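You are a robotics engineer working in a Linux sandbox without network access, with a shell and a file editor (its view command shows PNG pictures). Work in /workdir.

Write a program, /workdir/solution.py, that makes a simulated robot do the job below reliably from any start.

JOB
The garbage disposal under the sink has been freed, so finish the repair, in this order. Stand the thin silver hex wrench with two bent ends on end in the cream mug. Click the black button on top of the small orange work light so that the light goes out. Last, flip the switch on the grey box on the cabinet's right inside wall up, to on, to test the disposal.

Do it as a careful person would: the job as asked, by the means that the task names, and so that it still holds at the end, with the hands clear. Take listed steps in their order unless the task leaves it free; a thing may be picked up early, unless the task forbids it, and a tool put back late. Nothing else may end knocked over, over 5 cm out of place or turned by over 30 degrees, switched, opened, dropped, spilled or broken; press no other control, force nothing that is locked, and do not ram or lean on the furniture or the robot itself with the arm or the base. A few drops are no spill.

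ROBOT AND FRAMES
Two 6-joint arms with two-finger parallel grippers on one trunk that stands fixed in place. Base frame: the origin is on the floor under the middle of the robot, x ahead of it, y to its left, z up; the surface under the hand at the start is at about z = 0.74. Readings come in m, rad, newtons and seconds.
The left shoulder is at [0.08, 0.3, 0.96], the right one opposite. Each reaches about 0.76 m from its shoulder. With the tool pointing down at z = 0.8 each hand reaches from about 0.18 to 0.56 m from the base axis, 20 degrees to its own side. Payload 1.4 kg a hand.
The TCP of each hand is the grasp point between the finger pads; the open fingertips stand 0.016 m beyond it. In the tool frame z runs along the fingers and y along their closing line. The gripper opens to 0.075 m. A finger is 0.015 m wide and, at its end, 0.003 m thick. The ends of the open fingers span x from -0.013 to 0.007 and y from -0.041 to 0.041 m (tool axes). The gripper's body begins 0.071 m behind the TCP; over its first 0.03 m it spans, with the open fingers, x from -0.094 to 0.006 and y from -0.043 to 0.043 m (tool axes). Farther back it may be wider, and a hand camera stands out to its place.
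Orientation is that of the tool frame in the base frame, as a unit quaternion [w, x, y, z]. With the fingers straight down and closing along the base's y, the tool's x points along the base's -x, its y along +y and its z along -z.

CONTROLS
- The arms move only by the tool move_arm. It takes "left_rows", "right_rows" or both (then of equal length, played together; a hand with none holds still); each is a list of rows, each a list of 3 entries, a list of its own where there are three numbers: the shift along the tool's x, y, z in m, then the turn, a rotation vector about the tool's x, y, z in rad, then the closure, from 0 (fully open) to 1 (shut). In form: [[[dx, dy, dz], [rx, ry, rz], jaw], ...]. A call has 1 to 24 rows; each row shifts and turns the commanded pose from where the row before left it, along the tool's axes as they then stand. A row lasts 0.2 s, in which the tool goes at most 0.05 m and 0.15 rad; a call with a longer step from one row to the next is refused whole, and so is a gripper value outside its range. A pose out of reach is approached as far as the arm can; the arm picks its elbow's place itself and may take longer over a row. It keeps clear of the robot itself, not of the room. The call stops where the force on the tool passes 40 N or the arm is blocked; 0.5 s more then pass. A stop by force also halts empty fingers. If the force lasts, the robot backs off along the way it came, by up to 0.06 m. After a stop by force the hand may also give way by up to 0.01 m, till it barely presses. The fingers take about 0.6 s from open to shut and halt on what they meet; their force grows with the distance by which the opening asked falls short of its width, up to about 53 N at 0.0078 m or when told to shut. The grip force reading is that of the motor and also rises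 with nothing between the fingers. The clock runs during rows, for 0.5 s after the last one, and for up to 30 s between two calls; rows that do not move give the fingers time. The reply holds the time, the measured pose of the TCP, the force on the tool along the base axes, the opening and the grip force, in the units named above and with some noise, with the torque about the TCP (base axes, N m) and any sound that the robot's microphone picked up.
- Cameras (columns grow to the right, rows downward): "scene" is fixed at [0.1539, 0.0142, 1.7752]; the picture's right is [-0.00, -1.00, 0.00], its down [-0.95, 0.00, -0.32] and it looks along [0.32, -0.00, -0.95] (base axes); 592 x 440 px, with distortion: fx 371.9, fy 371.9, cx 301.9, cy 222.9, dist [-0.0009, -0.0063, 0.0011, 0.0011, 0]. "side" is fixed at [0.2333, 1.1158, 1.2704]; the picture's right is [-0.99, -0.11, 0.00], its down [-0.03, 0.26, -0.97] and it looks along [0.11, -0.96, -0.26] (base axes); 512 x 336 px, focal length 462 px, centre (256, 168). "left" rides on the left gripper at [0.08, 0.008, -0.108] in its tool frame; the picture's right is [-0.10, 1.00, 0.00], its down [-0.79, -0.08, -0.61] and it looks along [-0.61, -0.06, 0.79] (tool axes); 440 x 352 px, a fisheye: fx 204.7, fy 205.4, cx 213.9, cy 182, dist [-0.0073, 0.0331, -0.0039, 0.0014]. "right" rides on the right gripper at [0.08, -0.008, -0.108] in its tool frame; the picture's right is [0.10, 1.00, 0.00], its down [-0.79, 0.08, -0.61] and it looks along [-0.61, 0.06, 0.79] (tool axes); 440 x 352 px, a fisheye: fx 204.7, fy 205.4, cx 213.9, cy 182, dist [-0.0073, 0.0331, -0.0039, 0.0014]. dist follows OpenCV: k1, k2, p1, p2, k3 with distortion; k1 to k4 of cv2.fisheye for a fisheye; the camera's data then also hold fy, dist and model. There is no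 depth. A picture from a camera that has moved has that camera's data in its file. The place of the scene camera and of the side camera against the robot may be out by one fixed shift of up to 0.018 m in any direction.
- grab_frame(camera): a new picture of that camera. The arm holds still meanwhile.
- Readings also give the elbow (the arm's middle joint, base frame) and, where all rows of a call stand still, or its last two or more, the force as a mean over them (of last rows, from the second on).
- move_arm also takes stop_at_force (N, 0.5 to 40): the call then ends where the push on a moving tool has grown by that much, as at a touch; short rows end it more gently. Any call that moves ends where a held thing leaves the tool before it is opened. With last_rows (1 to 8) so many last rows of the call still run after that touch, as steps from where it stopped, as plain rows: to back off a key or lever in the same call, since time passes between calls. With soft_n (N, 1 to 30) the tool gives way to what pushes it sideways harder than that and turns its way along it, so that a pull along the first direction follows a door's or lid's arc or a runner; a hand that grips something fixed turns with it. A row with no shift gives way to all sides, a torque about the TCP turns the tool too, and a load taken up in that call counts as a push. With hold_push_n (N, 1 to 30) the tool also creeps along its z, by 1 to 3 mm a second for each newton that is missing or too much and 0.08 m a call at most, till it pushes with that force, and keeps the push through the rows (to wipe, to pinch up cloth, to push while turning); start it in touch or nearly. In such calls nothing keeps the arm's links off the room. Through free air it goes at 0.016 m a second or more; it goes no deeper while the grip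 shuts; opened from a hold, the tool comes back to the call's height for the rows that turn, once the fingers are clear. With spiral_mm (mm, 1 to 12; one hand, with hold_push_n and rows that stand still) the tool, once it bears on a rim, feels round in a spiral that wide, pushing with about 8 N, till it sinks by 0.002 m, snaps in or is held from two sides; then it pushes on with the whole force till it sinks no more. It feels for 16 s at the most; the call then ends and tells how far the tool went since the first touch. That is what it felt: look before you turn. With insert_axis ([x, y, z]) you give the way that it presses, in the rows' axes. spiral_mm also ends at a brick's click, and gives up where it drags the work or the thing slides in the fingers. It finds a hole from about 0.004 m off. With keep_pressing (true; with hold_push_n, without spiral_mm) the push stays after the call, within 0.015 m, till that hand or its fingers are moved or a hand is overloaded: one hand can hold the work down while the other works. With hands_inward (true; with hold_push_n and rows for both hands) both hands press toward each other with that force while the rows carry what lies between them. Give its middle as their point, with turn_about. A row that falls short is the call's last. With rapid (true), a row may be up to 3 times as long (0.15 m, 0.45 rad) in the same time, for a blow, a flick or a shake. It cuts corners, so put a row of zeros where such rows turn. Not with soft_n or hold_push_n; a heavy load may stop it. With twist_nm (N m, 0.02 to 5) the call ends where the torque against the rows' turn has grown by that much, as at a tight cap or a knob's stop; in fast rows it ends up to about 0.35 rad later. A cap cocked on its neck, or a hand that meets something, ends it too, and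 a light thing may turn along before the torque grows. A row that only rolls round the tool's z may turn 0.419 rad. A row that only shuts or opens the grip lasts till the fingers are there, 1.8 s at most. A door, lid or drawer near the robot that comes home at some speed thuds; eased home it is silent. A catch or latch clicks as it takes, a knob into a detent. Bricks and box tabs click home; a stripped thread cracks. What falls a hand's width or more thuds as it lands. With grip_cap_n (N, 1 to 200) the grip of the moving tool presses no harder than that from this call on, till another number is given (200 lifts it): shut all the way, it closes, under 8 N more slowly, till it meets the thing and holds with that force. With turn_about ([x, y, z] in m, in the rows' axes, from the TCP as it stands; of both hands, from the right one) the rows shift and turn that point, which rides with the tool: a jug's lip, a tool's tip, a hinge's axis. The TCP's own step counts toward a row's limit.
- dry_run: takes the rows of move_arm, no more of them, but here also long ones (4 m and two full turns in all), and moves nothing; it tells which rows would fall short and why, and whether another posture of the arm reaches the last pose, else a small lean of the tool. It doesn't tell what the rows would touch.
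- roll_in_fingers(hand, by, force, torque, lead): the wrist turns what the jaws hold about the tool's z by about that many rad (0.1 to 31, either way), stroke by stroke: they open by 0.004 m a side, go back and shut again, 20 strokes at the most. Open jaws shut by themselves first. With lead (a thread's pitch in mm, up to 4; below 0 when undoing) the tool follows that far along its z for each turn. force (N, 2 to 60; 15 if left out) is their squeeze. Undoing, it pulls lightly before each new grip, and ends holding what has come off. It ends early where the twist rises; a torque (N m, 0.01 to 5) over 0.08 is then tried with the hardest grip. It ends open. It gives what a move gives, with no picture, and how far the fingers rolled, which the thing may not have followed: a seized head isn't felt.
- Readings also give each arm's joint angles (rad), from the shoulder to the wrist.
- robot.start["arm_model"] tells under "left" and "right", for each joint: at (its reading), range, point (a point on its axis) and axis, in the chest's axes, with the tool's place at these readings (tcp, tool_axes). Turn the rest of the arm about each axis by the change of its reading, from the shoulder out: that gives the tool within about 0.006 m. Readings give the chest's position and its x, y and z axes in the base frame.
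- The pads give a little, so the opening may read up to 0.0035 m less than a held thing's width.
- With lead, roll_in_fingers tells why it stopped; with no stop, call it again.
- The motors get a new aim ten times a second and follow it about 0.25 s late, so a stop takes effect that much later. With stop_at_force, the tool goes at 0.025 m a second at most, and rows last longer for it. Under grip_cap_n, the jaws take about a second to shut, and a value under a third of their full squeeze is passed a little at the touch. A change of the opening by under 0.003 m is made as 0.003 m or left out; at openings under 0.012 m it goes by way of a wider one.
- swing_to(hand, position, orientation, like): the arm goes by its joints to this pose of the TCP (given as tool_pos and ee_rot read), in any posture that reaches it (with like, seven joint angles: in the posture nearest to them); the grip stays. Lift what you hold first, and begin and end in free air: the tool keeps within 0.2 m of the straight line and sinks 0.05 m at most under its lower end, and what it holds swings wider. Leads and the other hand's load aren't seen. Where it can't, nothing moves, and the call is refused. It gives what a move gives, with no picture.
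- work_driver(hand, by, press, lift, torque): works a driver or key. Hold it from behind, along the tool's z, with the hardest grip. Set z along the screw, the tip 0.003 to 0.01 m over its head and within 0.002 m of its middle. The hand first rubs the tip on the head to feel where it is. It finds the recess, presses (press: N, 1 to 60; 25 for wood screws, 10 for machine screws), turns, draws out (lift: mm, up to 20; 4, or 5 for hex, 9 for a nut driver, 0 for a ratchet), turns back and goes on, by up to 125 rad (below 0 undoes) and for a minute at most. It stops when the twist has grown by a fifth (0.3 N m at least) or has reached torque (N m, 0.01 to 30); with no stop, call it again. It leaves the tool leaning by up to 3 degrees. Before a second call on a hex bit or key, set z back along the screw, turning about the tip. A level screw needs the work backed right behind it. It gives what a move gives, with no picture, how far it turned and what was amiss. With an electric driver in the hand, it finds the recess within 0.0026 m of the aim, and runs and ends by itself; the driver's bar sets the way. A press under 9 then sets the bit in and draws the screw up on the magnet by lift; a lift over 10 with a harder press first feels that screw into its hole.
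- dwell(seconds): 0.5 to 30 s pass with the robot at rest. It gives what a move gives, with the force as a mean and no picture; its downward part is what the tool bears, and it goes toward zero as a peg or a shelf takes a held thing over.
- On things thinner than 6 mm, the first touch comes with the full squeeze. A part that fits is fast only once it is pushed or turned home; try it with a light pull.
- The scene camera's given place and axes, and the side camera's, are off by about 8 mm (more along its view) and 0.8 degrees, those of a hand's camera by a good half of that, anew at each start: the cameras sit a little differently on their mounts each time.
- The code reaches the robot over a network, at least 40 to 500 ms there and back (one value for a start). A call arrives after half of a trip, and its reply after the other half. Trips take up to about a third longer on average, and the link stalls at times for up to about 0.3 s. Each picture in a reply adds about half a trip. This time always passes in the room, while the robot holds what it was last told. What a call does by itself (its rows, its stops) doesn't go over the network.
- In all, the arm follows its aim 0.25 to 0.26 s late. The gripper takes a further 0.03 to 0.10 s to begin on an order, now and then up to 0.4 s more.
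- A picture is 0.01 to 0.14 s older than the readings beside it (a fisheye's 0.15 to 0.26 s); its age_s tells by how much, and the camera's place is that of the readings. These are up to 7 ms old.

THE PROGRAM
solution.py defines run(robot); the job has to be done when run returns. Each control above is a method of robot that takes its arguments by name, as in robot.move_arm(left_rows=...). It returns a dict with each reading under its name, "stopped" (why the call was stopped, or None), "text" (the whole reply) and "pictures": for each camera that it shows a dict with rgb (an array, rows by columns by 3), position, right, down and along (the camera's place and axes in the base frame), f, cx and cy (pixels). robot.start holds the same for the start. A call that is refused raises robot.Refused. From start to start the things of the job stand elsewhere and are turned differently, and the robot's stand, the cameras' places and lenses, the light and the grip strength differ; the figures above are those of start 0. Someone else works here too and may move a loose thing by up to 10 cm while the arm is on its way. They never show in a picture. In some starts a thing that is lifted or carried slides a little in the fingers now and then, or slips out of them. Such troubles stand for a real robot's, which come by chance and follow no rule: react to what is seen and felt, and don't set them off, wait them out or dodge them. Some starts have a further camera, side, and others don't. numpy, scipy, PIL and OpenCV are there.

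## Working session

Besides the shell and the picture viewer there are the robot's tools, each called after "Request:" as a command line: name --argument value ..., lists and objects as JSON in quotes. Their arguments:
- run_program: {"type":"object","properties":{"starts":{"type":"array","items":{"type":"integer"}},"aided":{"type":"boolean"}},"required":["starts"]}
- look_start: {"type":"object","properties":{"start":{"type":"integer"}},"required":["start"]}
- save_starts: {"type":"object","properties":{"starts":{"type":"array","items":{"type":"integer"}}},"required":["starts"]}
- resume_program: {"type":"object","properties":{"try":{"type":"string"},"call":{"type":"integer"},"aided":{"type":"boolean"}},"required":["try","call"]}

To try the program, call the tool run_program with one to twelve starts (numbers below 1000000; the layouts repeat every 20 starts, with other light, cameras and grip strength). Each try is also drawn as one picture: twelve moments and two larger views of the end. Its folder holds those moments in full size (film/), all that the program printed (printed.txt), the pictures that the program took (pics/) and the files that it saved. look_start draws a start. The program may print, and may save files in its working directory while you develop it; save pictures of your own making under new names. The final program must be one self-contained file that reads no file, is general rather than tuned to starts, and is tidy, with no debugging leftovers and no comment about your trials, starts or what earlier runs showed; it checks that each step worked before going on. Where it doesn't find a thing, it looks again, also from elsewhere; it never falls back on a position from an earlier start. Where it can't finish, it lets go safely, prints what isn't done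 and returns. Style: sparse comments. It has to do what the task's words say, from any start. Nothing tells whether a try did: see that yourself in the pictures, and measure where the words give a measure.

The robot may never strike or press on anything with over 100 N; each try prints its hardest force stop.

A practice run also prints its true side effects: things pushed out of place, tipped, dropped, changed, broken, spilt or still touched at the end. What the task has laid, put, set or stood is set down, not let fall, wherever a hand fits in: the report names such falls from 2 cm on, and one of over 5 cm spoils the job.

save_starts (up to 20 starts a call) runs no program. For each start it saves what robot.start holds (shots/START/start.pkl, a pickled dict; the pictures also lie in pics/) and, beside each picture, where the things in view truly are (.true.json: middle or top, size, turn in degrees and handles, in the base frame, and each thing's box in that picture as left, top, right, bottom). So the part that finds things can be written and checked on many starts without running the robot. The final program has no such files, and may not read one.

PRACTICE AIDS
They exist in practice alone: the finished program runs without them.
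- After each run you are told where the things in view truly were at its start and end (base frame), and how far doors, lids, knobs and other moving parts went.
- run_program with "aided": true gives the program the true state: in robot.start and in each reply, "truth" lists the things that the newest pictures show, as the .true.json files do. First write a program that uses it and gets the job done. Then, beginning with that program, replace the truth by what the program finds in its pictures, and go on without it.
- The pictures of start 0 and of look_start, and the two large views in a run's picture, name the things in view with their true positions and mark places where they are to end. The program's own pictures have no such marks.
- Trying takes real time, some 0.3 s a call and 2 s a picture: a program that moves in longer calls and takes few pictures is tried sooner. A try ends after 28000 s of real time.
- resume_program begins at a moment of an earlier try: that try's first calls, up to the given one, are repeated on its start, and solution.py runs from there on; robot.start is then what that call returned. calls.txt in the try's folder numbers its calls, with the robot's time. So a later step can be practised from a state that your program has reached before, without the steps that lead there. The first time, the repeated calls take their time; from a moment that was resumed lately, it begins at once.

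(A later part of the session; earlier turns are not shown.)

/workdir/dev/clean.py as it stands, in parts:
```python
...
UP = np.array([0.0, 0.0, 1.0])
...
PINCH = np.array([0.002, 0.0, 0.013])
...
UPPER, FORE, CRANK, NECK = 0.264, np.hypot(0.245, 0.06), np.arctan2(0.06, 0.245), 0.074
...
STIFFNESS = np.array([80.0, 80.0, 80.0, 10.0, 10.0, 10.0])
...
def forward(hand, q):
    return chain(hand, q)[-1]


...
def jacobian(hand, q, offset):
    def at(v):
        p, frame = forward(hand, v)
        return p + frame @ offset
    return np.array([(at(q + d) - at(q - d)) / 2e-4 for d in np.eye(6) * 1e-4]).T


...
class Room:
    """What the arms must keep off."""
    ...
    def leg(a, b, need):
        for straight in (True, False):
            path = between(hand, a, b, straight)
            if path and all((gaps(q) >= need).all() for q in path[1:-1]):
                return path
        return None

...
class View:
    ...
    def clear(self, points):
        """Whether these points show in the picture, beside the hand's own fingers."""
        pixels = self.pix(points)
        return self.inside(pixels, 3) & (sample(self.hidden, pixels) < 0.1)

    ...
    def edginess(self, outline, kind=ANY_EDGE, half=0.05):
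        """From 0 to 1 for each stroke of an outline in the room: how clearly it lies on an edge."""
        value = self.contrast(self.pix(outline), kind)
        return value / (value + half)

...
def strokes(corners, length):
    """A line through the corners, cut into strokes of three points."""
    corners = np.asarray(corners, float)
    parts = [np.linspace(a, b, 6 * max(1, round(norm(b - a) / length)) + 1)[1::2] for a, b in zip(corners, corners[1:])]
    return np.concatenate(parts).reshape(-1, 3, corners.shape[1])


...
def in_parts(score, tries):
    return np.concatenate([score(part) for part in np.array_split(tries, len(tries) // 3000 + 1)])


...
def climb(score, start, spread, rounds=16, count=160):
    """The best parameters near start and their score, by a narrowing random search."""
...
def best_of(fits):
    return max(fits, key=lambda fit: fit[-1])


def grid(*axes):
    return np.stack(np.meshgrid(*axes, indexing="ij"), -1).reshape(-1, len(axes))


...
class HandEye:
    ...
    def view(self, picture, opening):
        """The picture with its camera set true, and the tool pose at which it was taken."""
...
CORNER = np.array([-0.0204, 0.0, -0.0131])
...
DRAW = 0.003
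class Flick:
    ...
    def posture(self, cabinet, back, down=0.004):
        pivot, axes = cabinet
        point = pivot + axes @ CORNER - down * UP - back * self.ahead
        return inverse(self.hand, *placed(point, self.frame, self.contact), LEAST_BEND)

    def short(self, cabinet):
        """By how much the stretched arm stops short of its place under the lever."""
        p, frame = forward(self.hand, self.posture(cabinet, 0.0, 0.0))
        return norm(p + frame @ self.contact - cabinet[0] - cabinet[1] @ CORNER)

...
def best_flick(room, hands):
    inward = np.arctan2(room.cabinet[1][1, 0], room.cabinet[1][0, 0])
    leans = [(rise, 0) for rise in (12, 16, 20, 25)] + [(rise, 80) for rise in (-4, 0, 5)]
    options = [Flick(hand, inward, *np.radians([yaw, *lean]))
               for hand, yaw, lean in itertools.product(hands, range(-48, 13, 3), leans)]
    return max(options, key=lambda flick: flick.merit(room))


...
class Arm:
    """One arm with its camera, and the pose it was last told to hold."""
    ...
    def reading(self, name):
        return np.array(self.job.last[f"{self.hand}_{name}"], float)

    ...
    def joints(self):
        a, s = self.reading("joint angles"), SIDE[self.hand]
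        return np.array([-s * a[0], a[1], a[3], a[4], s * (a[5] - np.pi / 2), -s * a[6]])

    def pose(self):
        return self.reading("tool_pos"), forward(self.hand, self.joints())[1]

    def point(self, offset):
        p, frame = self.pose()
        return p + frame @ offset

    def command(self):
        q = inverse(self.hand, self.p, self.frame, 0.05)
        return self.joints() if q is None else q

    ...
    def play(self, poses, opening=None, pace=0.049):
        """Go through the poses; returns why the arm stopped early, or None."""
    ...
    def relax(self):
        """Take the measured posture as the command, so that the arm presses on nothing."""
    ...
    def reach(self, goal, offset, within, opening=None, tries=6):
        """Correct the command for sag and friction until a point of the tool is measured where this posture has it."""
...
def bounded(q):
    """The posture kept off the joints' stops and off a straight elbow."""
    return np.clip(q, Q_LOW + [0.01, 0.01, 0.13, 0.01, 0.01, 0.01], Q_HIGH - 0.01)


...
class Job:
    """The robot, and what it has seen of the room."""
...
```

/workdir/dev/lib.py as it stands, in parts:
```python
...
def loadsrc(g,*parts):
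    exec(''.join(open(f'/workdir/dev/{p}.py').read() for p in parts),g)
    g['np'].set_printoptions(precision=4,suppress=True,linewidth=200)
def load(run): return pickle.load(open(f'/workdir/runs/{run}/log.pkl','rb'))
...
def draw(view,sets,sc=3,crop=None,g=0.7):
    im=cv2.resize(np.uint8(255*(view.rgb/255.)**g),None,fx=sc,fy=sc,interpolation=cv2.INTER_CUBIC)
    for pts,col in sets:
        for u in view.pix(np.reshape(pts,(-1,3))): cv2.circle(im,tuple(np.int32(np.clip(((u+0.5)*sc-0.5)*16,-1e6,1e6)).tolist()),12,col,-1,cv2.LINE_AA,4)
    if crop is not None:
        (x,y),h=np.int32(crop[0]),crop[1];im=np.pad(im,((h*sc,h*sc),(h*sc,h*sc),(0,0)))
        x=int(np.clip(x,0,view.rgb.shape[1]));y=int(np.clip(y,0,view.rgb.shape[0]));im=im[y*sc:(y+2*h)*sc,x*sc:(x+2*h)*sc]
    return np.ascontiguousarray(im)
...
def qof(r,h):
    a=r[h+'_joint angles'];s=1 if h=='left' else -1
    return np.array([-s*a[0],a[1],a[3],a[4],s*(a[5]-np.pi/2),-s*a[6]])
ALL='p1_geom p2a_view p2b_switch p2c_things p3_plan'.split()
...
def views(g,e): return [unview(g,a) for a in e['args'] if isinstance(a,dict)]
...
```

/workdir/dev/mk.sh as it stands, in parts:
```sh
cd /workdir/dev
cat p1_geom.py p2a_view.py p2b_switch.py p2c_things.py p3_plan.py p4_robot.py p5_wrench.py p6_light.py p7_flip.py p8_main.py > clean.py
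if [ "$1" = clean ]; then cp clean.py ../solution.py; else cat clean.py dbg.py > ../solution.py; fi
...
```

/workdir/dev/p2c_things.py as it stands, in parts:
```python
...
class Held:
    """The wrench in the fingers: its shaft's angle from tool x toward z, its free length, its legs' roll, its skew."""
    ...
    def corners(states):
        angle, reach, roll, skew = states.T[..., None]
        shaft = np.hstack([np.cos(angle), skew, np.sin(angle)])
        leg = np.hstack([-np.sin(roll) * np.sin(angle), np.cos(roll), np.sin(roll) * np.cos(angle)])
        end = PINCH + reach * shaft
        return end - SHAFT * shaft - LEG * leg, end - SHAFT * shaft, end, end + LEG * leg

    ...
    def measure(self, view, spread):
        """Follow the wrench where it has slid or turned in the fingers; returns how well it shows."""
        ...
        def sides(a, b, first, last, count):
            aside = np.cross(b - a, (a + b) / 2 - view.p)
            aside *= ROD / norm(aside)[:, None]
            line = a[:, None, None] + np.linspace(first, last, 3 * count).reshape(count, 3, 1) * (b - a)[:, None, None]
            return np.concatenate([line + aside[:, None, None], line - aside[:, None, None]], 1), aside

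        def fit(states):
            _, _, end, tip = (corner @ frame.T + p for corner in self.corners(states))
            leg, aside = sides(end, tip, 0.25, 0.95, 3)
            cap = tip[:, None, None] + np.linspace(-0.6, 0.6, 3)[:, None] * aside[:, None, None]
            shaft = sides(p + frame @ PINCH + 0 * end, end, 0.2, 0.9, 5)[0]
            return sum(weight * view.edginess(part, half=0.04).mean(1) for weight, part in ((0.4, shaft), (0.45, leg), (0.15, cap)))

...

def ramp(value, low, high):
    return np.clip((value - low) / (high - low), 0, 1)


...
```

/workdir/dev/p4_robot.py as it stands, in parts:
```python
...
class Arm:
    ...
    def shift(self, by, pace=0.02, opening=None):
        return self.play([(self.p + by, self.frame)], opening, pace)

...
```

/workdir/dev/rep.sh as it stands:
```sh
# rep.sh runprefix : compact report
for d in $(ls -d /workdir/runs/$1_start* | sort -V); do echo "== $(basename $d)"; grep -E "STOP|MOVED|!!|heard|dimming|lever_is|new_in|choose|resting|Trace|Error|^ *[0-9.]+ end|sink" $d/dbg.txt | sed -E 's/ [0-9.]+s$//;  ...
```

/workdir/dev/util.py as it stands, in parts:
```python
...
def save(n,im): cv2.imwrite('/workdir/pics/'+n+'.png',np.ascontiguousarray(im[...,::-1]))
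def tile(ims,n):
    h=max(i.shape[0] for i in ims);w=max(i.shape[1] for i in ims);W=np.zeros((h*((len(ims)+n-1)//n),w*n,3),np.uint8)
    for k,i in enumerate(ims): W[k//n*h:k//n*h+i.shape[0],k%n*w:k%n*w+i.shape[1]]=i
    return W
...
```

```bash
cd /workdir/dev; f(){ grep -v -E "find_bowl" ../runs/$1/dbg.txt | sed -E "s/\{'centre.*'tilt/tilt/; s/ [0-9.]+s$//" | sed -n "$2p"; echo; }; f 014_start17 '/click_light/,$'; f 014_start4 '6,/stand_wrench/'; f 014_start6 '6,/resting/'; python sh.py -b 10:5 17:27,28,29 4:8,9
```

```text
135.8 -- click_light 
135.8 -- best_flick left z [ 0.866 -0.366  0.342] open 0.000 merit 1.91
145.3 -- travel left 618,85,1011 
145.3 #24 fit_switch hand 0.68 at 773,12,1057 off -16,-10,17 err -7,1,17 
145.3 -- best_flick left z [ 0.865 -0.367  0.342] open 0.000 merit 1.90
150.3 -- travel left 659,53,1027 
150.3 #25 fit_switch hand 0.70 at 773,13,1057 off 0,1,0 err -7,2,17 
150.3 -- best_flick left z [ 0.868 -0.36   0.342] open 0.000 merit 1.91
152.6 -- travel left 677,44,1027 
155.1 -- reach left left -2,0,1 
155.1 #26 fit_switch hand 0.69 at 771,11,1055 off -2,-2,-1 err -9,0,15 
158.5 -- reach left left 1,0,0 
158.5 #27 fit_switch hand 0.69 at 771,10,1054 off -1,-1,-1 err -9,-1,14 
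160.2 -- grip 0.000 -> 0.0000
162.7 -- reach left left -1,1,0 
164.7    STOP move_arm stopped in row 6 (left hand): the force on the tool passed its limit at 44 N (the readings are from 
170.4 -- reach left left 1,1,-1 
170.4 -- lift_lever 
171.4 -- grip 0.072 -> 0.0721
171.4 #28 fit_switch hand 0.71 at 772,13,1057 off 1,3,3 err -8,2,17 
171.4 #29 lever_is_up hand 0.0237
175.4 -- reach left left -2,0,4 
175.4 #30 fit_switch hand 0.70 at 772,14,1055 off 1,1,-2 err -8,3,15 
178.9 -- reach left left 0,-1,2 
178.9 #31 fit_switch hand 0.68 at 772,13,1055 off 0,-1,0 err -8,2,15 
180.8 -- grip 0.000 -> 0.0000
182.8    STOP move_arm stopped in row 8 (left hand): the force on the tool passed its limit at 40 N (the readings are from 
183.7 -- reach left left -14,-3,-1 stopped in row 8 (left hand): the force on the tool passed its limit at 40 N (the readings are from after the stop); the commanded pose is now the measured one
187.1 -- reach left left -2,-2,5 
187.1 -- lift_lever 
188.3 -- grip 0.072 -> 0.0721
188.3 #32 fit_switch hand 0.71 at 772,16,1057 off 0,3,2 err -8,5,17 
188.3 #33 lever_is_up hand 0.0099
192.2 -- reach left left -1,1,4 
192.2 #34 fit_switch hand 0.70 at 773,15,1055 off 0,-1,-2 err -7,4,15 
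197.5 -- reach left left 0,0,0 
197.5 #35 fit_switch hand 0.69 at 771,11,1055 off -1,-4,0 err -9,0,15 
199.3 -- grip 0.000 -> 0.0000
202.6 -- reach left left 1,1,-1 
204.7    STOP move_arm stopped in row 8 (left hand): the force on the tool passed its limit at 40 N (the readings are from 
204.7     heard: click
210.4 -- reach left left 0,0,2 
210.4 -- lift_lever 
211.4 -- grip 0.072 -> 0.0721
211.4 #36 fit_switch hand 0.71 at 772,15,1057 off 1,4,2 err -8,4,17 
211.4 #37 lever_is_up hand 0.6390
211.4 -- flip_switch 
216.5 -- travel left 227,472,1040 
216.5 end

 13.5 #4 find_wrench 0.74 at 288,-39,743 off  err 4,-12,0 yaw 87 tw 1
 13.5 -- choose right end 267 angle 3 merit 5.21
 35.0 -- travel right 290,-4,856 
 35.0 #5 find_wrench hand 0.86 at 284,-18,743 off -3,21,0 err 0,9,0 yaw 87 tw 1
 39.8 -- reach right left 2,-2,1 
 39.8 #6 find_wrench hand 0.85 at 282,-19,748 off -3,-1,5 err -2,8,5 yaw 87 tw 1
 44.3 -- reach right left 0,1,0 
 52.4 -- sink left 0,1,-3 F [2.1 2.  7. ]
 53.4 -- grip 0.000 -> 0.0058
 55.2 #7 measure hand 0.74 [0.052 0.088 3.142 0.   ] -> [0.089 0.089 2.96  0.01 ] tilt': 1, 'foot_top_z': [0.758, 0.767]}
 57.7 -- take_wrench 
 64.3 -- travel right 522,-168,967 
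 64.3 #8 measure hand 0.76 [0.089 0.089 2.96  0.01 ] -> [-0.028  0.086  2.999 -0.021] tilt': 72, 'foot_top_z': [0.869, 0.984]}
 64.3 #9 find_mug hand 0.60 at 572,-151,846 off 2,8,11 err 2,-5,11 
 68.8 -- reach right left -2,-1,-3 
 68.8 #10 measure hand 0.81 [-0.028  0.086  2.999 -0.021] -> [-0.371  0.079  3.023 -0.04 ] tilt': 71, 'foot_top_z': [0.863, 0.978]}
 68.8 #11 find_mug hand 0.66 at 572,-148,845 off 0,3,10 err 2,-2,10 
 73.2 -- reach right left -1,0,-1 
 73.2 #12 measure hand 0.73 [-0.371  0.079  3.023 -0.04 ] -> [-0.38   0.075  3.019 -0.037] tilt': 71, 'foot_top_z': [0.829, 0.944]}
 73.2 #13 find_mug hand 0.38 at 572,-148,843 off 0,0,-2 err 2,-1,8 
 73.2 -- hover_over_mug 
 73.2 -- resting_place 435,-125,743 285
 87.4 -- travel right 427,-96,856 
 90.8 -- reach right left 2,2,1 
102.1 -- sink left 2,1,8 F [ 0.  -0.7 11.3]
104.2 -- grip 0.030 -> 0.0301
104.2 -- lay_wrench 
114.0 -- travel right 227,-472,1040 
114.0 #14 find_mug 0.75 at 569,-159,835 off  err -2,-12,0 
114.0 #15 find_button 0.73 at 249,161,827 off  err 2,-16,0 
114.0 #17 find_wrench 0.52 at 433,-141,743 off  err 2,-11,0 yaw 105 tw 1
114.0 -- choose right end 285 angle 14 merit 5.66
132.7 -- travel right 423,-105,855 
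132.7 #18 find_wrench hand 0.89 at 432,-123,743 off -1,19,0 err 1,7,0 yaw 108 tw 1
137.4 -- reach right left 2,2,3 
137.4 #19 find_wrench hand 0.87 at 431,-122,743 off 0,1,0 err 0,8,0 yaw 108 tw 1
143.9 -- reach right left 1,-1,0 
151.3 -- sink left 1,1,2 F [-0.6  0.8  4.8]
152.3 -- grip 0.000 -> 0.0058
154.1 #20 measure hand 0.68 [0.244 0.088 3.142 0.   ] -> [0.158 0.082 3.205 0.001] tilt': 2, 'foot_top_z': [0.757, 0.766]}
156.5 -- take_wrench 
163.9 -- travel right 522,-167,960 
163.9 #21 measure hand 0.75 [0.158 0.082 3.205 0.001] -> [ 0.199  0.086  3.206 -0.013] tilt': 77, 'foot_top_z': [0.846, 0.963]}
163.9 #22 find_mug hand 0.55 at 572,-150,845 off 3,9,10 err 2,-3,10 
167.1 -- reach right left -2,-3,-4 
167.1 #23 measure hand 0.78 [ 0.199  0.086  3.206 -0.013] -> [ 0.241  0.087  3.202 -0.015] tilt': 78, 'foot_top_z': [0.859, 0.978]}
167.1 #24 find_mug hand 0.62 at 573,-148,846 off 1,2,11 err 2,-1,11 
174.1 -- reach right left 0,0,1 
174.1 #25 measure hand 0.81 [ 0.241  0.087  3.202 -0.015] -> [ 0.037  0.066  3.214 -0.025] tilt': 78, 'foot_top_z': [0.852, 0.97]}
174.1 #26 find_mug hand 0.55 at 569,-150,844 off -4,-2,-2 err -2,-3,9 
174.1 -- hover_over_mug [ 0.851  0.31  -0.424]
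178.1 -- reach right left 0,1,1 
179.8 -- reach right left 0,1,1 
187.0 -- sink left 5,2,22 F [1.9 0.3 4.4]
188.0 -- grip 0.022 -> 0.0218
188.0 -- lower_into_mug True
193.9 -- travel right 227,-472,1040 
193.9 #27 find_mug 0.74 at 556,-155,835 off  err -2,-12,0 
193.9 #28 find_button 0.72 at 249,160,827 off  err 2,-17,0 
193.9 #30 find_wrench 0.36 at 667,-88,743 off  err 93,39,-60 yaw 156 tw -1
193.9 -- new_in_mouth 0.385
193.9 -- stand_wrench 

 13.0 #4 find_wrench 0.58 at 274,-41,743 off  err -7,-8,0 yaw 78 tw 1
 13.0 -- choose right end 258 angle 18 merit 4.40
 31.4 -- travel right 282,-3,855 
 31.4 #5 find_wrench hand 0.85 at 274,-36,743 off -1,5,0 err -7,-3,0 yaw 78 tw 1
 36.1 -- reach right left 2,1,2 
 36.1 #6 find_wrench hand 0.80 at 277,-37,748 off 3,-1,5 err -4,-4,5 yaw 78 tw 1
 36.1 -- choose right end 258 angle 14 merit 4.06
 40.0 -- travel right 285,0,860 
 40.0 #7 find_wrench hand 0.83 at 274,-36,743 off -3,1,0 err -7,-3,0 yaw 78 tw 1
 45.7 -- reach right left 1,0,4 
 45.7 #8 find_wrench hand 0.82 at 278,-37,743 off 4,-1,0 err -3,-4,0 yaw 78 tw 1
 51.2 -- reach right left 0,1,-1 
 55.8 -- sink left 1,1,6 F [3.4 6.  5.3]
 56.8 -- grip 0.000 -> 0.0058
 58.5 #9 measure hand 0.68 [0.244 0.088 3.142 0.   ] -> [ 0.15   0.085  3.151 -0.   ] tilt': 2, 'foot_top_z': [0.757, 0.767]}
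 60.8 -- take_wrench 
 60.8 -- hover_over_mug 
 60.8 -- resting_place 260,-50,743 255
```

View /workdir/pics/o.png

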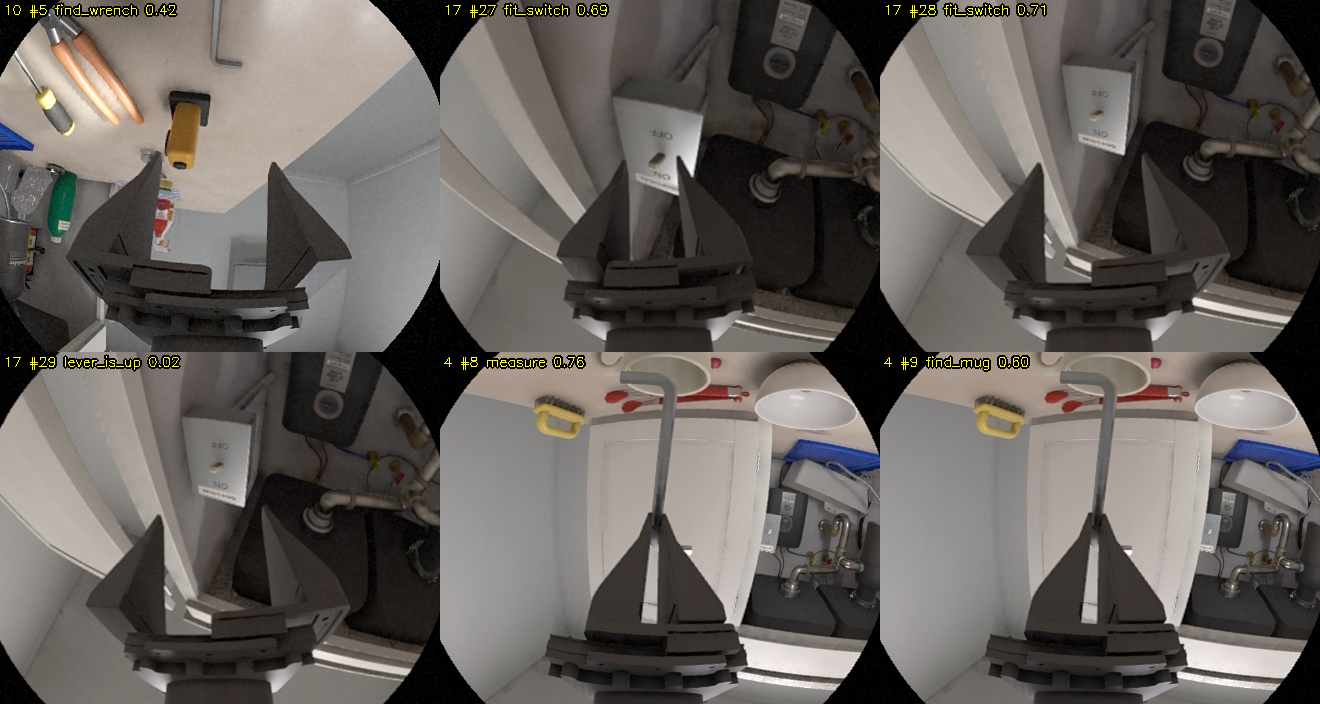

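```bash
cd /workdir/dev; ls ../runs/014_start17 ../runs/014_start17/film; sed -n '66,100p' ../runs/014_start17/calls.txt | cut -c1-220; python - <<'E'
from lib import *
G=globals();loadsrc(G,*ALL)
for r in ('014_start17','014_start7','014_start2','014_start6','014_start16','014_start1'):
  for i,e in enumerate(load(r)):
    if e['name']=='fit_switch' and e['args'][3]==0.008:
        h='left' if qof(e['last'],'left')[2]<qof(e['last'],'right')[2] else 'right'
        q=qof(e['last'],h);print(r,i,h,q,'bend',round(q[2]-CRANK,2),e['last'][h+'_wrist_force'])
E
```

```text
../runs/014_start17:
calls.txt
dbg.txt
film
film.png
log.pkl
pics
printed.txt
solution.py

../runs/014_start17/film:
00_0s.png
01_14s.png
02_42s.png
03_59s.png
04_70s.png
05_90s.png
06_99s.png
07_125s.png
08_136s.png
09_165s.png
10_186s.png
11_217s.png
66 127.0 s move_arm
67 127.8 s move_arm
68 128.7 s move_arm
69 129.5 s move_arm
70 130.9 s move_arm
71 132.3 s move_arm
72 133.1 s move_arm
73 135.8 s move_arm
74 136.1 s grab_frame
75 145.3 s move_arm
76 145.7 s grab_frame
77 150.3 s move_arm
78 150.7 s grab_frame
79 152.6 s move_arm
80 155.1 s move_arm
81 155.4 s grab_frame
82 158.5 s move_arm
83 158.8 s grab_frame
84 160.2 s move_arm
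85 162.7 s move_arm
86 164.7 s move_arm
87 165.5 s swing_to
88 166.3 s move_arm
89 168.5 s move_arm
90 170.4 s move_arm
91 171.4 s move_arm
92 171.7 s grab_frame
93 174.6 s move_arm
94 175.4 s move_arm
95 175.8 s grab_frame
96 178.9 s move_arm
97 179.3 s grab_frame
98 180.8 s move_arm
99 182.8 s move_arm
100 183.7 s swing_to
014_start17 27 left [-0.396   1.082   1.14   -1.007   0.0022  0.002 ] bend 0.9 [-3.6, 1.6, 0.1]
014_start17 31 left [-0.393   1.077   1.138  -0.993   0.0002 -0.002 ] bend 0.9 [-7.7, 2.9, 1.1]
014_start17 35 left [-0.389   1.079   1.143  -1.     -0.0038 -0.    ] bend 0.9 [-6.2, 2.4, 1.0]
014_start7 27 left [-0.469   1.215   0.902  -0.902   0.0662  0.026 ] bend 0.66 [-14.2, 6.9, 2.4]
014_start2 27 right [ 0.445   1.229   0.906  -0.899  -0.5982 -0.195 ] bend 0.67 [-8.0, -3.7, 1.3]
014_start6 36 left [-0.559   1.164   1.037  -0.981   0.0942  0.035 ] bend 0.8 [-6.6, 4.3, 2.5]
014_start16 27 right [ 0.01    1.278   0.812  -0.976  -0.9042 -0.372 ] bend 0.57 [-9.7, -0.3, 1.1]
014_start1 34 left [-0.218   1.215   0.979  -0.986   0.2532  0.099 ] bend 0.74 [-9.2, 1.6, 2.2]
```

View /workdir/runs/014_start17/film.png

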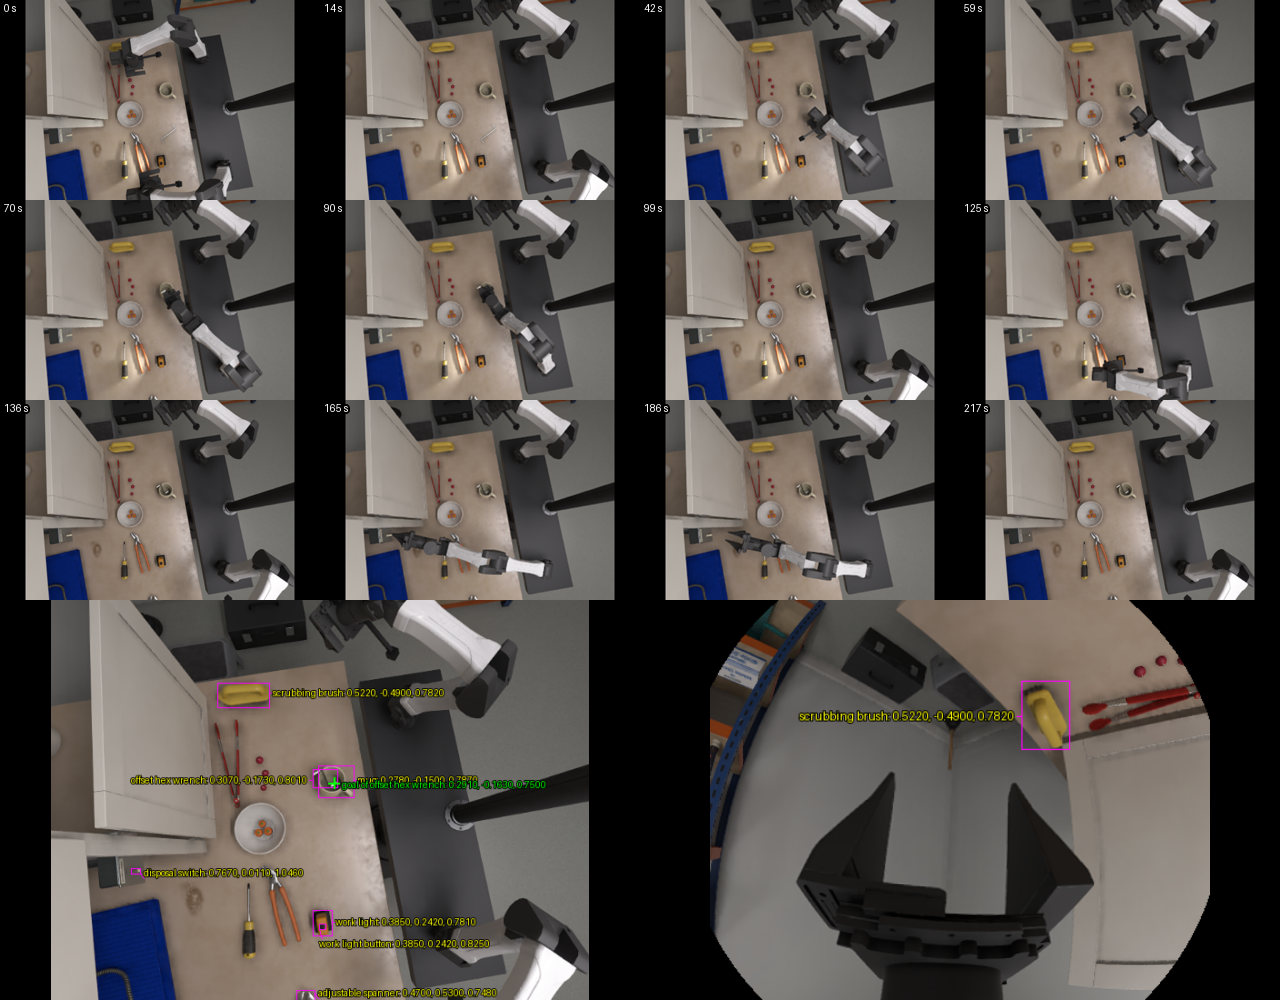

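```bash
cd /workdir/dev; cat > mkexp.py <<'E'
# mkexp.py run  (body on stdin): experiment resumed at the last look before the first push
from lib import *
G=globals();loadsrc(G,*ALL)
L=load(sys.argv[1]);e=next(e for e in L if e['name']=='fit_switch' and e['args'][3]==0.008)
pv,ax,_=e['out'];t=e['last']['clock']
call=[l.split()[0] for l in open(f'/workdir/runs/{sys.argv[1]}/calls.txt') if 'grab' in l and abs(float(l.split()[1])-t)<0.8]
hand='left' if qof(e['last'],'left')[2]<qof(e['last'],'right')[2] else 'right'
src=open('clean.py').read()+f'''
np.set_printoptions(precision=2,suppress=True,linewidth=200)
def run(robot):
    job=Job.__new__(Job);job.robot,job.last,job.room,job.clicks=robot,dict(robot.start),Room(),0
    room=job.room;room.cabinet=np.array({pv.tolist()}),np.array({ax.tolist()})
    arm=Arm.__new__(Arm);arm.job,arm.hand,arm.held,arm.jaw=job,{hand!r},None,0.5;job.arms={{arm.hand:arm}}
    arm.relax();pv,ax=room.cabinet;inward=np.arctan2(ax[1,0],ax[0,0])
    def show(tag,f,st=None):
        fr=arm.pose()[1];print(tag,'at',(((arm.point(f.contact)-pv)@ax-CORNER)*1000).round(1),'F',arm.reading('wrist_force')@ax,'rise %.1f'%np.degrees(np.arcsin(fr[2,2])),'dq',arm.command()-arm.joints(),job.clicks,(st or '')[:60])
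'''+''.join('    '+l for l in sys.stdin)
open('/workdir/solution.py','w').write(src);print(call,hand)
E
python mkexp.py 014_start17 <<'E'
f=best_flick(room,[arm.hand])
arm.reach(f.posture(room.cabinet,0.04),f.contact,0.004,0.0);show('40',f)
arm.reach(f.posture(room.cabinet,0.022),f.contact,0.002);show('22',f)
for b in (0.015,0.01,0.005,0.0):
    st=arm.reach(f.posture(room.cabinet,b),f.contact,0.0015);show(b,f,st)
under=f.posture(room.cabinet,0.0)
give = jacobian(arm.hand, under, f.contact).T @ (UP - 0.25 * ax[:, 0]) / STIFFNESS
drawn = f.posture(room.cabinet, f.short(room.cabinet) + DRAW, 0.0) - under
start=arm.command();print(give*15,drawn)
for t in np.arange(1,13)/8:
    st=arm.play([forward(arm.hand,bounded(start+t*(drawn+15*give)))]);show(t,f,st)
    if st or job.clicks: break
E
```

```text
['83'] left
```

Request:
resume_program --try "014_start17" --call 83

```text
start 17: the program ran to its end; ended at 177 s after 16 calls; force stops 0; side effects: none; picture: runs/015_start17/film.png
truly, at the start (base frame, m): offset hex wrench middle [0.316, 0.095, 0.743], turned 26.0 degrees; mug middle [0.276, -0.15, 0.787], turned 132.0 degrees; work light button middle [0.385, 0.242, 0.825], slid to -0.0 (shut 0.0, open 0.003); disposal switch middle [0.767, 0.011, 1.034], turned to -25.0 degrees (shut -25.0, open 25.0); work light middle [0.385, 0.242, 0.781], turned -90.0 degrees; radish end middle [0.502, -0.278, 0.751], turned 25.0 degrees; radish end middle [0.49, -0.233, 0.75], turned -5.0 degrees; water pump pliers middle [0.5, 0.171, 0.748], turned -82.0 degrees; radish end middle [0.502, -0.188, 0.751], turned -35.0 degrees; scrubbing brush middle [0.522, -0.49, 0.782], turned -5.0 degrees; tongs middle [0.603, -0.284, 0.755], turned -90.0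 degrees; flat screwdriver middle [0.6, 0.202, 0.755], turned -96.0 degrees; adjustable spanner middle [0.47, 0.53, 0.748], turned -90.0 degrees; carrot end middle [0.52, -0.075, 0.755], turned -90.0 degrees; scrap bowl middle [0.52, -0.058, 0.774], turned -90.0 degrees; carrot end middle [0.505, -0.049, 0.755], turned -10.0 degrees
truly, at the end (base frame, m): offset hex wrench middle [0.307, -0.173, 0.801], turned 115.0 degrees; mug middle [0.278, -0.15, 0.787], turned 136.0 degrees; work light button middle [0.385, 0.242, 0.825], slid to -0.0 (shut 0.0, open 0.003); disposal switch middle [0.767, 0.011, 1.034], turned to -25.0 degrees (shut -25.0, open 25.0); right cabinet door middle [0.657, -0.278, 1.047], turned to 177.0 degrees (shut 0.0, open 178.0); carrot end middle [0.535, -0.05, 0.755], turned -50.0 degrees; scrap bowl middle [0.52, -0.058, 0.774], turned -90.0 degrees; carrot end middle [0.52, -0.075, 0.755], turned -90.0 degrees; carrot end middle [0.505, -0.049, 0.755], turned -10.0 degrees; flat screwdriver middle [0.6, 0.202, 0.755], turned -96.0 degrees; scrubbing brush middle [0.522, -0.49, 0.782], turned -5.0 degrees; tongs middle [0.603, -0.284, 0.755], turned -90.0 degrees; water pump pliers middle [0.5, 0.171, 0.748], turned -82.0 degrees; tank temperature dial middle [1.143, 0.148, 1.053], turned to 0.0 degrees (shut -70.0, open 70.0); radish end middle [0.502, -0.188, 0.751], turned -35.0 degrees; rubber gloves middle [0.91, -0.301, 0.748], turned -75.0 degrees
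truly, parts that move: work light button slides from 0 (shut) to 3 (open) mm: -0 at the start, -0 to 1.9 on the way, -0 at the end; disposal switch turns from -25 (shut) to 25 (open) degrees: -25 at the start, -25 to -24.1 on the way, -25 at the end; right cabinet door turns from 0 (shut) to 178 (open) degrees: 177 at the start, 177 to 177 on the way, 177 at the end; tank temperature dial turns from -70 (shut) to 70 (open) degrees: 0 at the start, 0 to 0 on the way, 0 at the end
40 at [-36.7  15.7  -3.3] F [ 1.28 -0.53 -0.16] rise 19.9 dq [ 0.   -0.02  0.   -0.01 -0.   -0.  ] 0 
22 at [-19.9   8.8  -1.3] F [-2.64  2.72  1.96] rise 20.3 dq [ 0.    0.01 -0.    0.01 -0.01 -0.  ] 0 
0.015 at [-14.5   6.6  -4.1] F [-7.32  3.51  2.11] rise 19.8 dq [ 0.    0.02 -0.01  0.01 -0.    0.  ] 0 
0.01 at [-9.8  4.5 -3.2] F [-7.77  3.68  1.33] rise 20.1 dq [ 0.    0.02 -0.02  0.01  0.    0.  ] 0 
0.005 at [-4.5  2.1 -3.2] F [-7.85  4.09  1.52] rise 20.2 dq [ 0.    0.01 -0.01  0.02 -0.   -0.  ] 0 
0.0 at [ 0.   0.  -4.2] F [-8.79  3.68  0.99] rise 19.8 dq [-0.    0.02 -0.02  0.01 -0.   -0.  ] 0 
[-0.01 -0.14 -0.09 -0.38 -0.03 -0.01] [ 0.   -0.02  0.03 -0.01 -0.   -0.  ]
0.125 at [-0.   0.1 -2.5] F [-3.39  0.79 -1.63] rise 20.2 dq [-0.   -0.01 -0.02 -0.03 -0.   -0.  ] 0 
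0.25 at [-0.9 -0.6  0.2] F [12.98 -6.04 -5.66] rise 20.6 dq [-0.   -0.03 -0.03 -0.07 -0.   -0.  ] 0 
0.375 at [-0.7 -1.  -5.9] F [ 1.39 -0.33 -0.17] rise 19.9 dq [-0. -0.  0.  0.  0.  0.] 0 stopped in row 1 (left hand): the arm was blocked (hand on s
```

```bash
cd /workdir/dev; cat > body1.txt <<'E'
f=FLICK
for force in FORCES:
    arm.reach(f.posture(room.cabinet,0.04),f.contact,0.004,f.opening)
    for b in (0.022,0.01,0.0):
        st=arm.reach(f.posture(room.cabinet,b),f.contact,0.0015)
    under=f.posture(room.cabinet,0.0)
    give = jacobian(arm.hand, under, f.contact).T @ (UP - SLANT * ax[:, 0]) / STIFFNESS
    drawn = f.posture(room.cabinet, f.short(room.cabinet) + DRAWN, 0.0) - f.posture(room.cabinet,0.0,DOWN)
    start=arm.command()
    st=arm.play([forward(arm.hand,bounded(start+t*(drawn+force*give))) for t in np.linspace(0,1,ROWS+1)[1:]]);show(force,f,st and st.replace('(left hand): the ',''))
    arm.play([arm.pose()]);arm.shift(-0.03*f.ahead,0.008)
    if job.clicks: break
E
ex(){ sed -e "s/FLICK/$2/; s/FORCES/$3/; s/SLANT/$4/; s/DRAWN/$5/; s/DOWN/$6/; s/ROWS/$7/" body1.txt | python mkexp.py $1; }; declare -f ex > ex.sh
ex 014_start17 "best_flick(room,[arm.hand])" "(9,12,15,18,22,26)" 0.4 0.0 0.0 4
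```

```text
['83'] left
```

Request:
resume_program --try "014_start17" --call 83

```text
start 17: the program ran to its end; ended at 212 s after 45 calls; force stops 0; side effects: none; picture: runs/016_start17/film.png
truly, at the start (base frame, m): offset hex wrench middle [0.316, 0.095, 0.743], turned 26.0 degrees; mug middle [0.276, -0.15, 0.787], turned 132.0 degrees; work light button middle [0.385, 0.242, 0.825], slid to -0.0 (shut 0.0, open 0.003); disposal switch middle [0.767, 0.011, 1.034], turned to -25.0 degrees (shut -25.0, open 25.0); work light middle [0.385, 0.242, 0.781], turned -90.0 degrees; radish end middle [0.502, -0.278, 0.751], turned 25.0 degrees; radish end middle [0.49, -0.233, 0.75], turned -5.0 degrees; water pump pliers middle [0.5, 0.171, 0.748], turned -82.0 degrees; radish end middle [0.502, -0.188, 0.751], turned -35.0 degrees; scrubbing brush middle [0.522, -0.49, 0.782], turned -5.0 degrees; tongs middle [0.603, -0.284, 0.755], turned -90.0 degrees; flat screwdriver middle [0.6, 0.202, 0.755], turned -96.0 degrees; adjustable spanner middle [0.47, 0.53, 0.748], turned -90.0 degrees; carrot end middle [0.52, -0.075, 0.755], turned -90.0 degrees; scrap bowl middle [0.52, -0.058, 0.774], turned -90.0 degrees; carrot end middle [0.505, -0.049, 0.755], turned -10.0 degrees
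truly, at the end (base frame, m): offset hex wrench middle [0.307, -0.173, 0.801], turned 115.0 degrees; mug middle [0.278, -0.15, 0.787], turned 136.0 degrees; work light button middle [0.385, 0.242, 0.825], slid to -0.0 (shut 0.0, open 0.003); disposal switch middle [0.767, 0.011, 1.046], turned to 25.0 degrees (shut -25.0, open 25.0); right cabinet door middle [0.657, -0.278, 1.047], turned to 177.0 degrees (shut 0.0, open 178.0); scrap bowl middle [0.52, -0.058, 0.774], turned -90.0 degrees; carrot end middle [0.535, -0.05, 0.755], turned -50.0 degrees; carrot end middle [0.52, -0.075, 0.755], turned -90.0 degrees; carrot end middle [0.505, -0.049, 0.755], turned -10.0 degrees; flat screwdriver middle [0.6, 0.202, 0.755], turned -96.0 degrees; scrubbing brush middle [0.522, -0.49, 0.782], turned -5.0 degrees; water pump pliers middle [0.5, 0.171, 0.748], turned -82.0 degrees; radish end middle [0.502, -0.188, 0.751], turned -35.0 degrees; tongs middle [0.603, -0.284, 0.755], turned -90.0 degrees; tank temperature dial middle [1.143, 0.148, 1.053], turned to 0.0 degrees (shut -70.0, open 70.0); radish end middle [0.49, -0.233, 0.75], turned -5.0 degrees
truly, parts that move: work light button slides from 0 (shut) to 3 (open) mm: -0 at the start, -0 to -0 on the way, -0 at the end; disposal switch turns from -25 (shut) to 25 (open) degrees: -25 at the start, -25 to 25 on the way, 25 at the end; right cabinet door turns from 0 (shut) to 178 (open) degrees: 177 at the start, 177 to 177 on the way, 177 at the end; tank temperature dial turns from -70 (shut) to 70 (open) degrees: 0 at the start, 0 to 0 on the way, 0 at the end
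9 at [-1.5 -1.  -5.4] F [ 0.59 -0.18 -1.73] rise 20.3 dq [-0.   -0.    0.    0.01 -0.    0.  ] 0 stopped in row 4 arm was blocked (hand on something outside)
12 at [-0.1  0.1 -4. ] F [ 4.26 -2.25 -1.87] rise 19.5 dq [-0. -0. -0.  0. -0.  0.] 0 stopped in row 4 arm was blocked (hand on something outside)
15 at [-3.2 -2.1 18.8] F [ 1.34  0.33 -1.2 ] rise 23.5 dq [-0. -0. -0. -0.  0.  0.] 1 stopped in row 8 arm was blocked (hand on something outside)
```

```bash
cd /workdir/dev; . ex.sh; ex 014_start17 "Flick(arm.hand,inward,*np.radians([-15,5,80]))" "(9,12,15,18,22,26)" 0.3 0.001 0.0 4
```

```text
['83'] left
```

Request:
resume_program --try "014_start17" --call 83

```text
start 17: the program ran to its end; ended at 271 s after 80 calls; force stops 19, the hardest at 49 N; side effects: none; picture: runs/017_start17/film.png
truly, at the start (base frame, m): offset hex wrench middle [0.316, 0.095, 0.743], turned 26.0 degrees; mug middle [0.276, -0.15, 0.787], turned 132.0 degrees; work light button middle [0.385, 0.242, 0.825], slid to -0.0 (shut 0.0, open 0.003); disposal switch middle [0.767, 0.011, 1.034], turned to -25.0 degrees (shut -25.0, open 25.0); work light middle [0.385, 0.242, 0.781], turned -90.0 degrees; radish end middle [0.502, -0.278, 0.751], turned 25.0 degrees; radish end middle [0.49, -0.233, 0.75], turned -5.0 degrees; water pump pliers middle [0.5, 0.171, 0.748], turned -82.0 degrees; radish end middle [0.502, -0.188, 0.751], turned -35.0 degrees; scrubbing brush middle [0.522, -0.49, 0.782], turned -5.0 degrees; tongs middle [0.603, -0.284, 0.755], turned -90.0 degrees; flat screwdriver middle [0.6, 0.202, 0.755], turned -96.0 degrees; adjustable spanner middle [0.47, 0.53, 0.748], turned -90.0 degrees; carrot end middle [0.52, -0.075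, 0.755], turned -90.0 degrees; scrap bowl middle [0.52, -0.058, 0.774], turned -90.0 degrees; carrot end middle [0.505, -0.049, 0.755], turned -10.0 degrees
truly, at the end (base frame, m): offset hex wrench middle [0.307, -0.173, 0.801], turned 115.0 degrees; mug middle [0.278, -0.15, 0.787], turned 136.0 degrees; work light button middle [0.385, 0.242, 0.825], slid to -0.0 (shut 0.0, open 0.003); disposal switch middle [0.767, 0.011, 1.034], turned to -25.0 degrees (shut -25.0, open 25.0); right cabinet door middle [0.661, -0.278, 1.047], turned to 178.0 degrees (shut 0.0, open 178.0); scrap bowl middle [0.52, -0.058, 0.774], turned -90.0 degrees; carrot end middle [0.535, -0.05, 0.755], turned -50.0 degrees; carrot end middle [0.52, -0.075, 0.755], turned -90.0 degrees; carrot end middle [0.505, -0.049, 0.755], turned -10.0 degrees; flat screwdriver middle [0.6, 0.202, 0.755], turned -96.0 degrees; scrubbing brush middle [0.522, -0.49, 0.782], turned -5.0 degrees; water pump pliers middle [0.5, 0.171, 0.748], turned -82.0 degrees; radish end middle [0.502, -0.188, 0.751], turned -35.0 degrees; tongs middle [0.603, -0.284, 0.755], turned -90.0 degrees
truly, parts that move: work light button slides from 0 (shut) to 3 (open) mm: -0 at the start, -0 to -0 on the way, -0 at the end; disposal switch turns from -25 (shut) to 25 (open) degrees: -25 at the start, -25 to -25 on the way, -25 at the end; right cabinet door turns from 0 (shut) to 178 (open) degrees: 177 at the start, 177 to 178 on the way, 178 at the end; tank temperature dial turns from -70 (shut) to 70 (open) degrees: 0 at the start, 0 to 0 on the way, 0 at the end
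9 at [-32.3   2.4  19.8] F [ 1.6  -1.51  0.46] rise 1.0 dq [ 0. -0.  0. -0. -0. -0.] 0 stopped in row 4 arm was blocked (hand on something outside)
12 at [-35.   -0.3   6.8] F [-1.34  0.95  0.75] rise -0.4 dq [-0. -0.  0. -0. -0.  0.] 0 stopped in row 4 arm was blocked (hand on something outside)
15 at [-44.7   3.1  53. ] F [ 6.5  -4.93 -0.4 ] rise 5.0 dq [ 0. -0.  0.  0.  0.  0.] 0 stopped in row 8 arm was blocked (hand on something outside)
18 at [-46.6   3.2  67.7] F [ 0.71 -1.19  0.5 ] rise 6.7 dq [ 0. -0.  0.  0. -0.  0.] 0 stopped in row 8 arm was blocked (hand on something outside)
22 at [-51.5   6.3  92.3] F [-3.43  2.97  0.39] rise 9.9 dq [ 0.   -0.    0.    0.01  0.    0.  ] 0 stopped in row 8 arm was blocked; the commanded pose is now 
26 at [-54.7  10.  104.3] F [-2.34  2.15  0.36] rise 13.2 dq [-0. -0.  0. -0.  0.  0.] 0 stopped in row 8 force on the tool passed its limit at 40 N
```

```bash
cd /workdir/dev; export OMP_NUM_THREADS=1 OPENBLAS_NUM_THREADS=1; python - <<'E'
s=open('p2c_things.py').read()
a=s.index('        def fit(states):');b=s.index('def ramp')
s=s[:a]+'''        def leg(corner, tip, first):
            flanks, aside = sides(corner, tip, first, 0.95, 3)
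            cap = tip[:, None, None] + np.linspace(-0.6, 0.6, 3)[:, None] * aside[:, None, None]
            return np.concatenate([flanks, cap, cap], 1)

        def fit(states):
            upper_tip, upper, end, tip = (corner @ frame.T + p for corner in self.corners(states))
            parts = sides(p + frame @ PINCH + 0 * end, end, 0.2, 0.9, 5)[0], leg(end, tip, 0.25), leg(upper, upper_tip, 0.6)
            return np.mean([np.where(view.clear(part[:, :, 1]), view.edginess(part, half=0.05), 0.3).mean(1) for part in parts], 0)

        def score(states):
            return fit(states) - 0.04 * np.log1p((((states - self.state) / spread) ** 2).sum(1))

        tries = grid(np.arange(-0.6, 1.8, 0.05), np.arange(0.06, 0.112, 0.0015), self.state[2:3], self.state[3] + np.linspace(-0.04, 0.04, 5))
        starts = [self.state, tries[in_parts(score, tries).argmax()]]
        self.state, _ = best_of(climb(score, start, np.minimum(spread, [0.05, 0.003, 0.3, 0.03]), 10) for start in starts)
        return fit(self.state[None])[0]


'''+s[b:]
open('p2c_things.py','w').write(s)
E
cat > t_held.py <<'E'
from lib import *
G=globals();loadsrc(G,*ALL);ims=[]
for r in sorted(sum((glob.glob('/workdir/runs/%s*'%a) for a in sys.argv[1:]),[])):
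    if not os.path.exists(r+'/log.pkl'): continue
    out=[]
    for i,e in enumerate(load(os.path.basename(r))):
        if e['name']!='measure': continue
        v=views(G,e)[0];first=e['args'][2][2]>0.2
        if first: h=Held(0,0,0);h.state=e['args'][0].copy();out.append('\n  %s nominal %.2f:'%(r[-8:],h.angle))
        val=h.measure(v,[0.08,0.005,0.3,0.03] if first else [0.06,0.005,0.06,0.02])
        t=e['T'].get('offset hex wrench');d=v.tool[1]@[np.cos(h.angle),h.state[3],np.sin(h.angle)]
        out.append('%.2f/%d (%.2f%s)'%(h.angle,round(h.state[1]*1000),val,' dt%d'%(abs(np.degrees(np.arcsin(d[2])))-t['tilt']) if t else ''))
        P=strokes(np.concatenate(Held.corners(h.state[None])),0.015).reshape(-1,3)@v.tool[1].T+v.tool[0]
        if len(ims)<16 and (first or len(ims)%2): ims.append(draw(v,[(P,(0,255,0))],2)[:480,280:600])
    print(*out,end='')
save('o',tile(ims[:12],6))
E
python t_held.py 013 014
```

```text
  3_start0 nominal 0.17: 0.24/88 (0.71 dt1) 0.24/88 (0.68 dt4) 0.25/88 (0.74 dt4) 0.25/88 (0.74 dt4) 0.25/88 (0.73 dt5)
  _start13 nominal 0.24: 0.28/89 (0.58 dt-1) 0.27/87 (0.57 dt5) 0.27/86 (0.50 dt5)
  4_start1 nominal -0.21: -0.24/92 (0.61 dt0) 
  4_start1 nominal 0.24: 0.23/89 (0.54 dt-2) 0.26/91 (0.61 dt0) 0.29/89 (0.66 dt2) 0.31/90 (0.68 dt3)
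  _start16 nominal 0.31: 0.32/88 (0.57 dt-1) 0.32/88 (0.62 dt0) 0.34/88 (0.59 dt0) 0.35/90 (0.60 dt0)
  _start17 nominal 0.10: 0.09/87 (0.61 dt-2) 0.08/88 (0.63 dt1) 0.08/87 (0.63 dt1) 0.10/89 (0.65 dt2)
  4_start2 nominal 0.24: 0.25/87 (0.65 dt-2) 0.26/87 (0.66 dt1) 0.26/87 (0.67 dt1) 0.26/87 (0.66 dt1)
  4_start4 nominal 0.05: 0.14/90 (0.64 dt2) 0.10/81 (0.56 dt2) 0.08/81 (0.54 dt2) 0.03/67 (0.55 dt0) 
  4_start4 nominal 0.24: 0.27/90 (0.53 dt-1) 0.26/89 (0.60 dt1) 0.26/89 (0.61 dt1) 0.25/89 (0.59 dt1)
  4_start6 nominal 0.24: 0.19/86 (0.52 dt2) 
  4_start6 nominal 0.31: 0.27/83 (0.49 dt3) 0.27/83 (0.52 dt0) 0.26/83 (0.54 dt0) 0.26/83 (0.60 dt-1)
  4_start7 nominal 0.10: 0.09/89 (0.67 dt1) 0.07/89 (0.58 dt-1) 0.06/89 (0.59 dt-2) 0.06/89 (0.60 dt-1)
```

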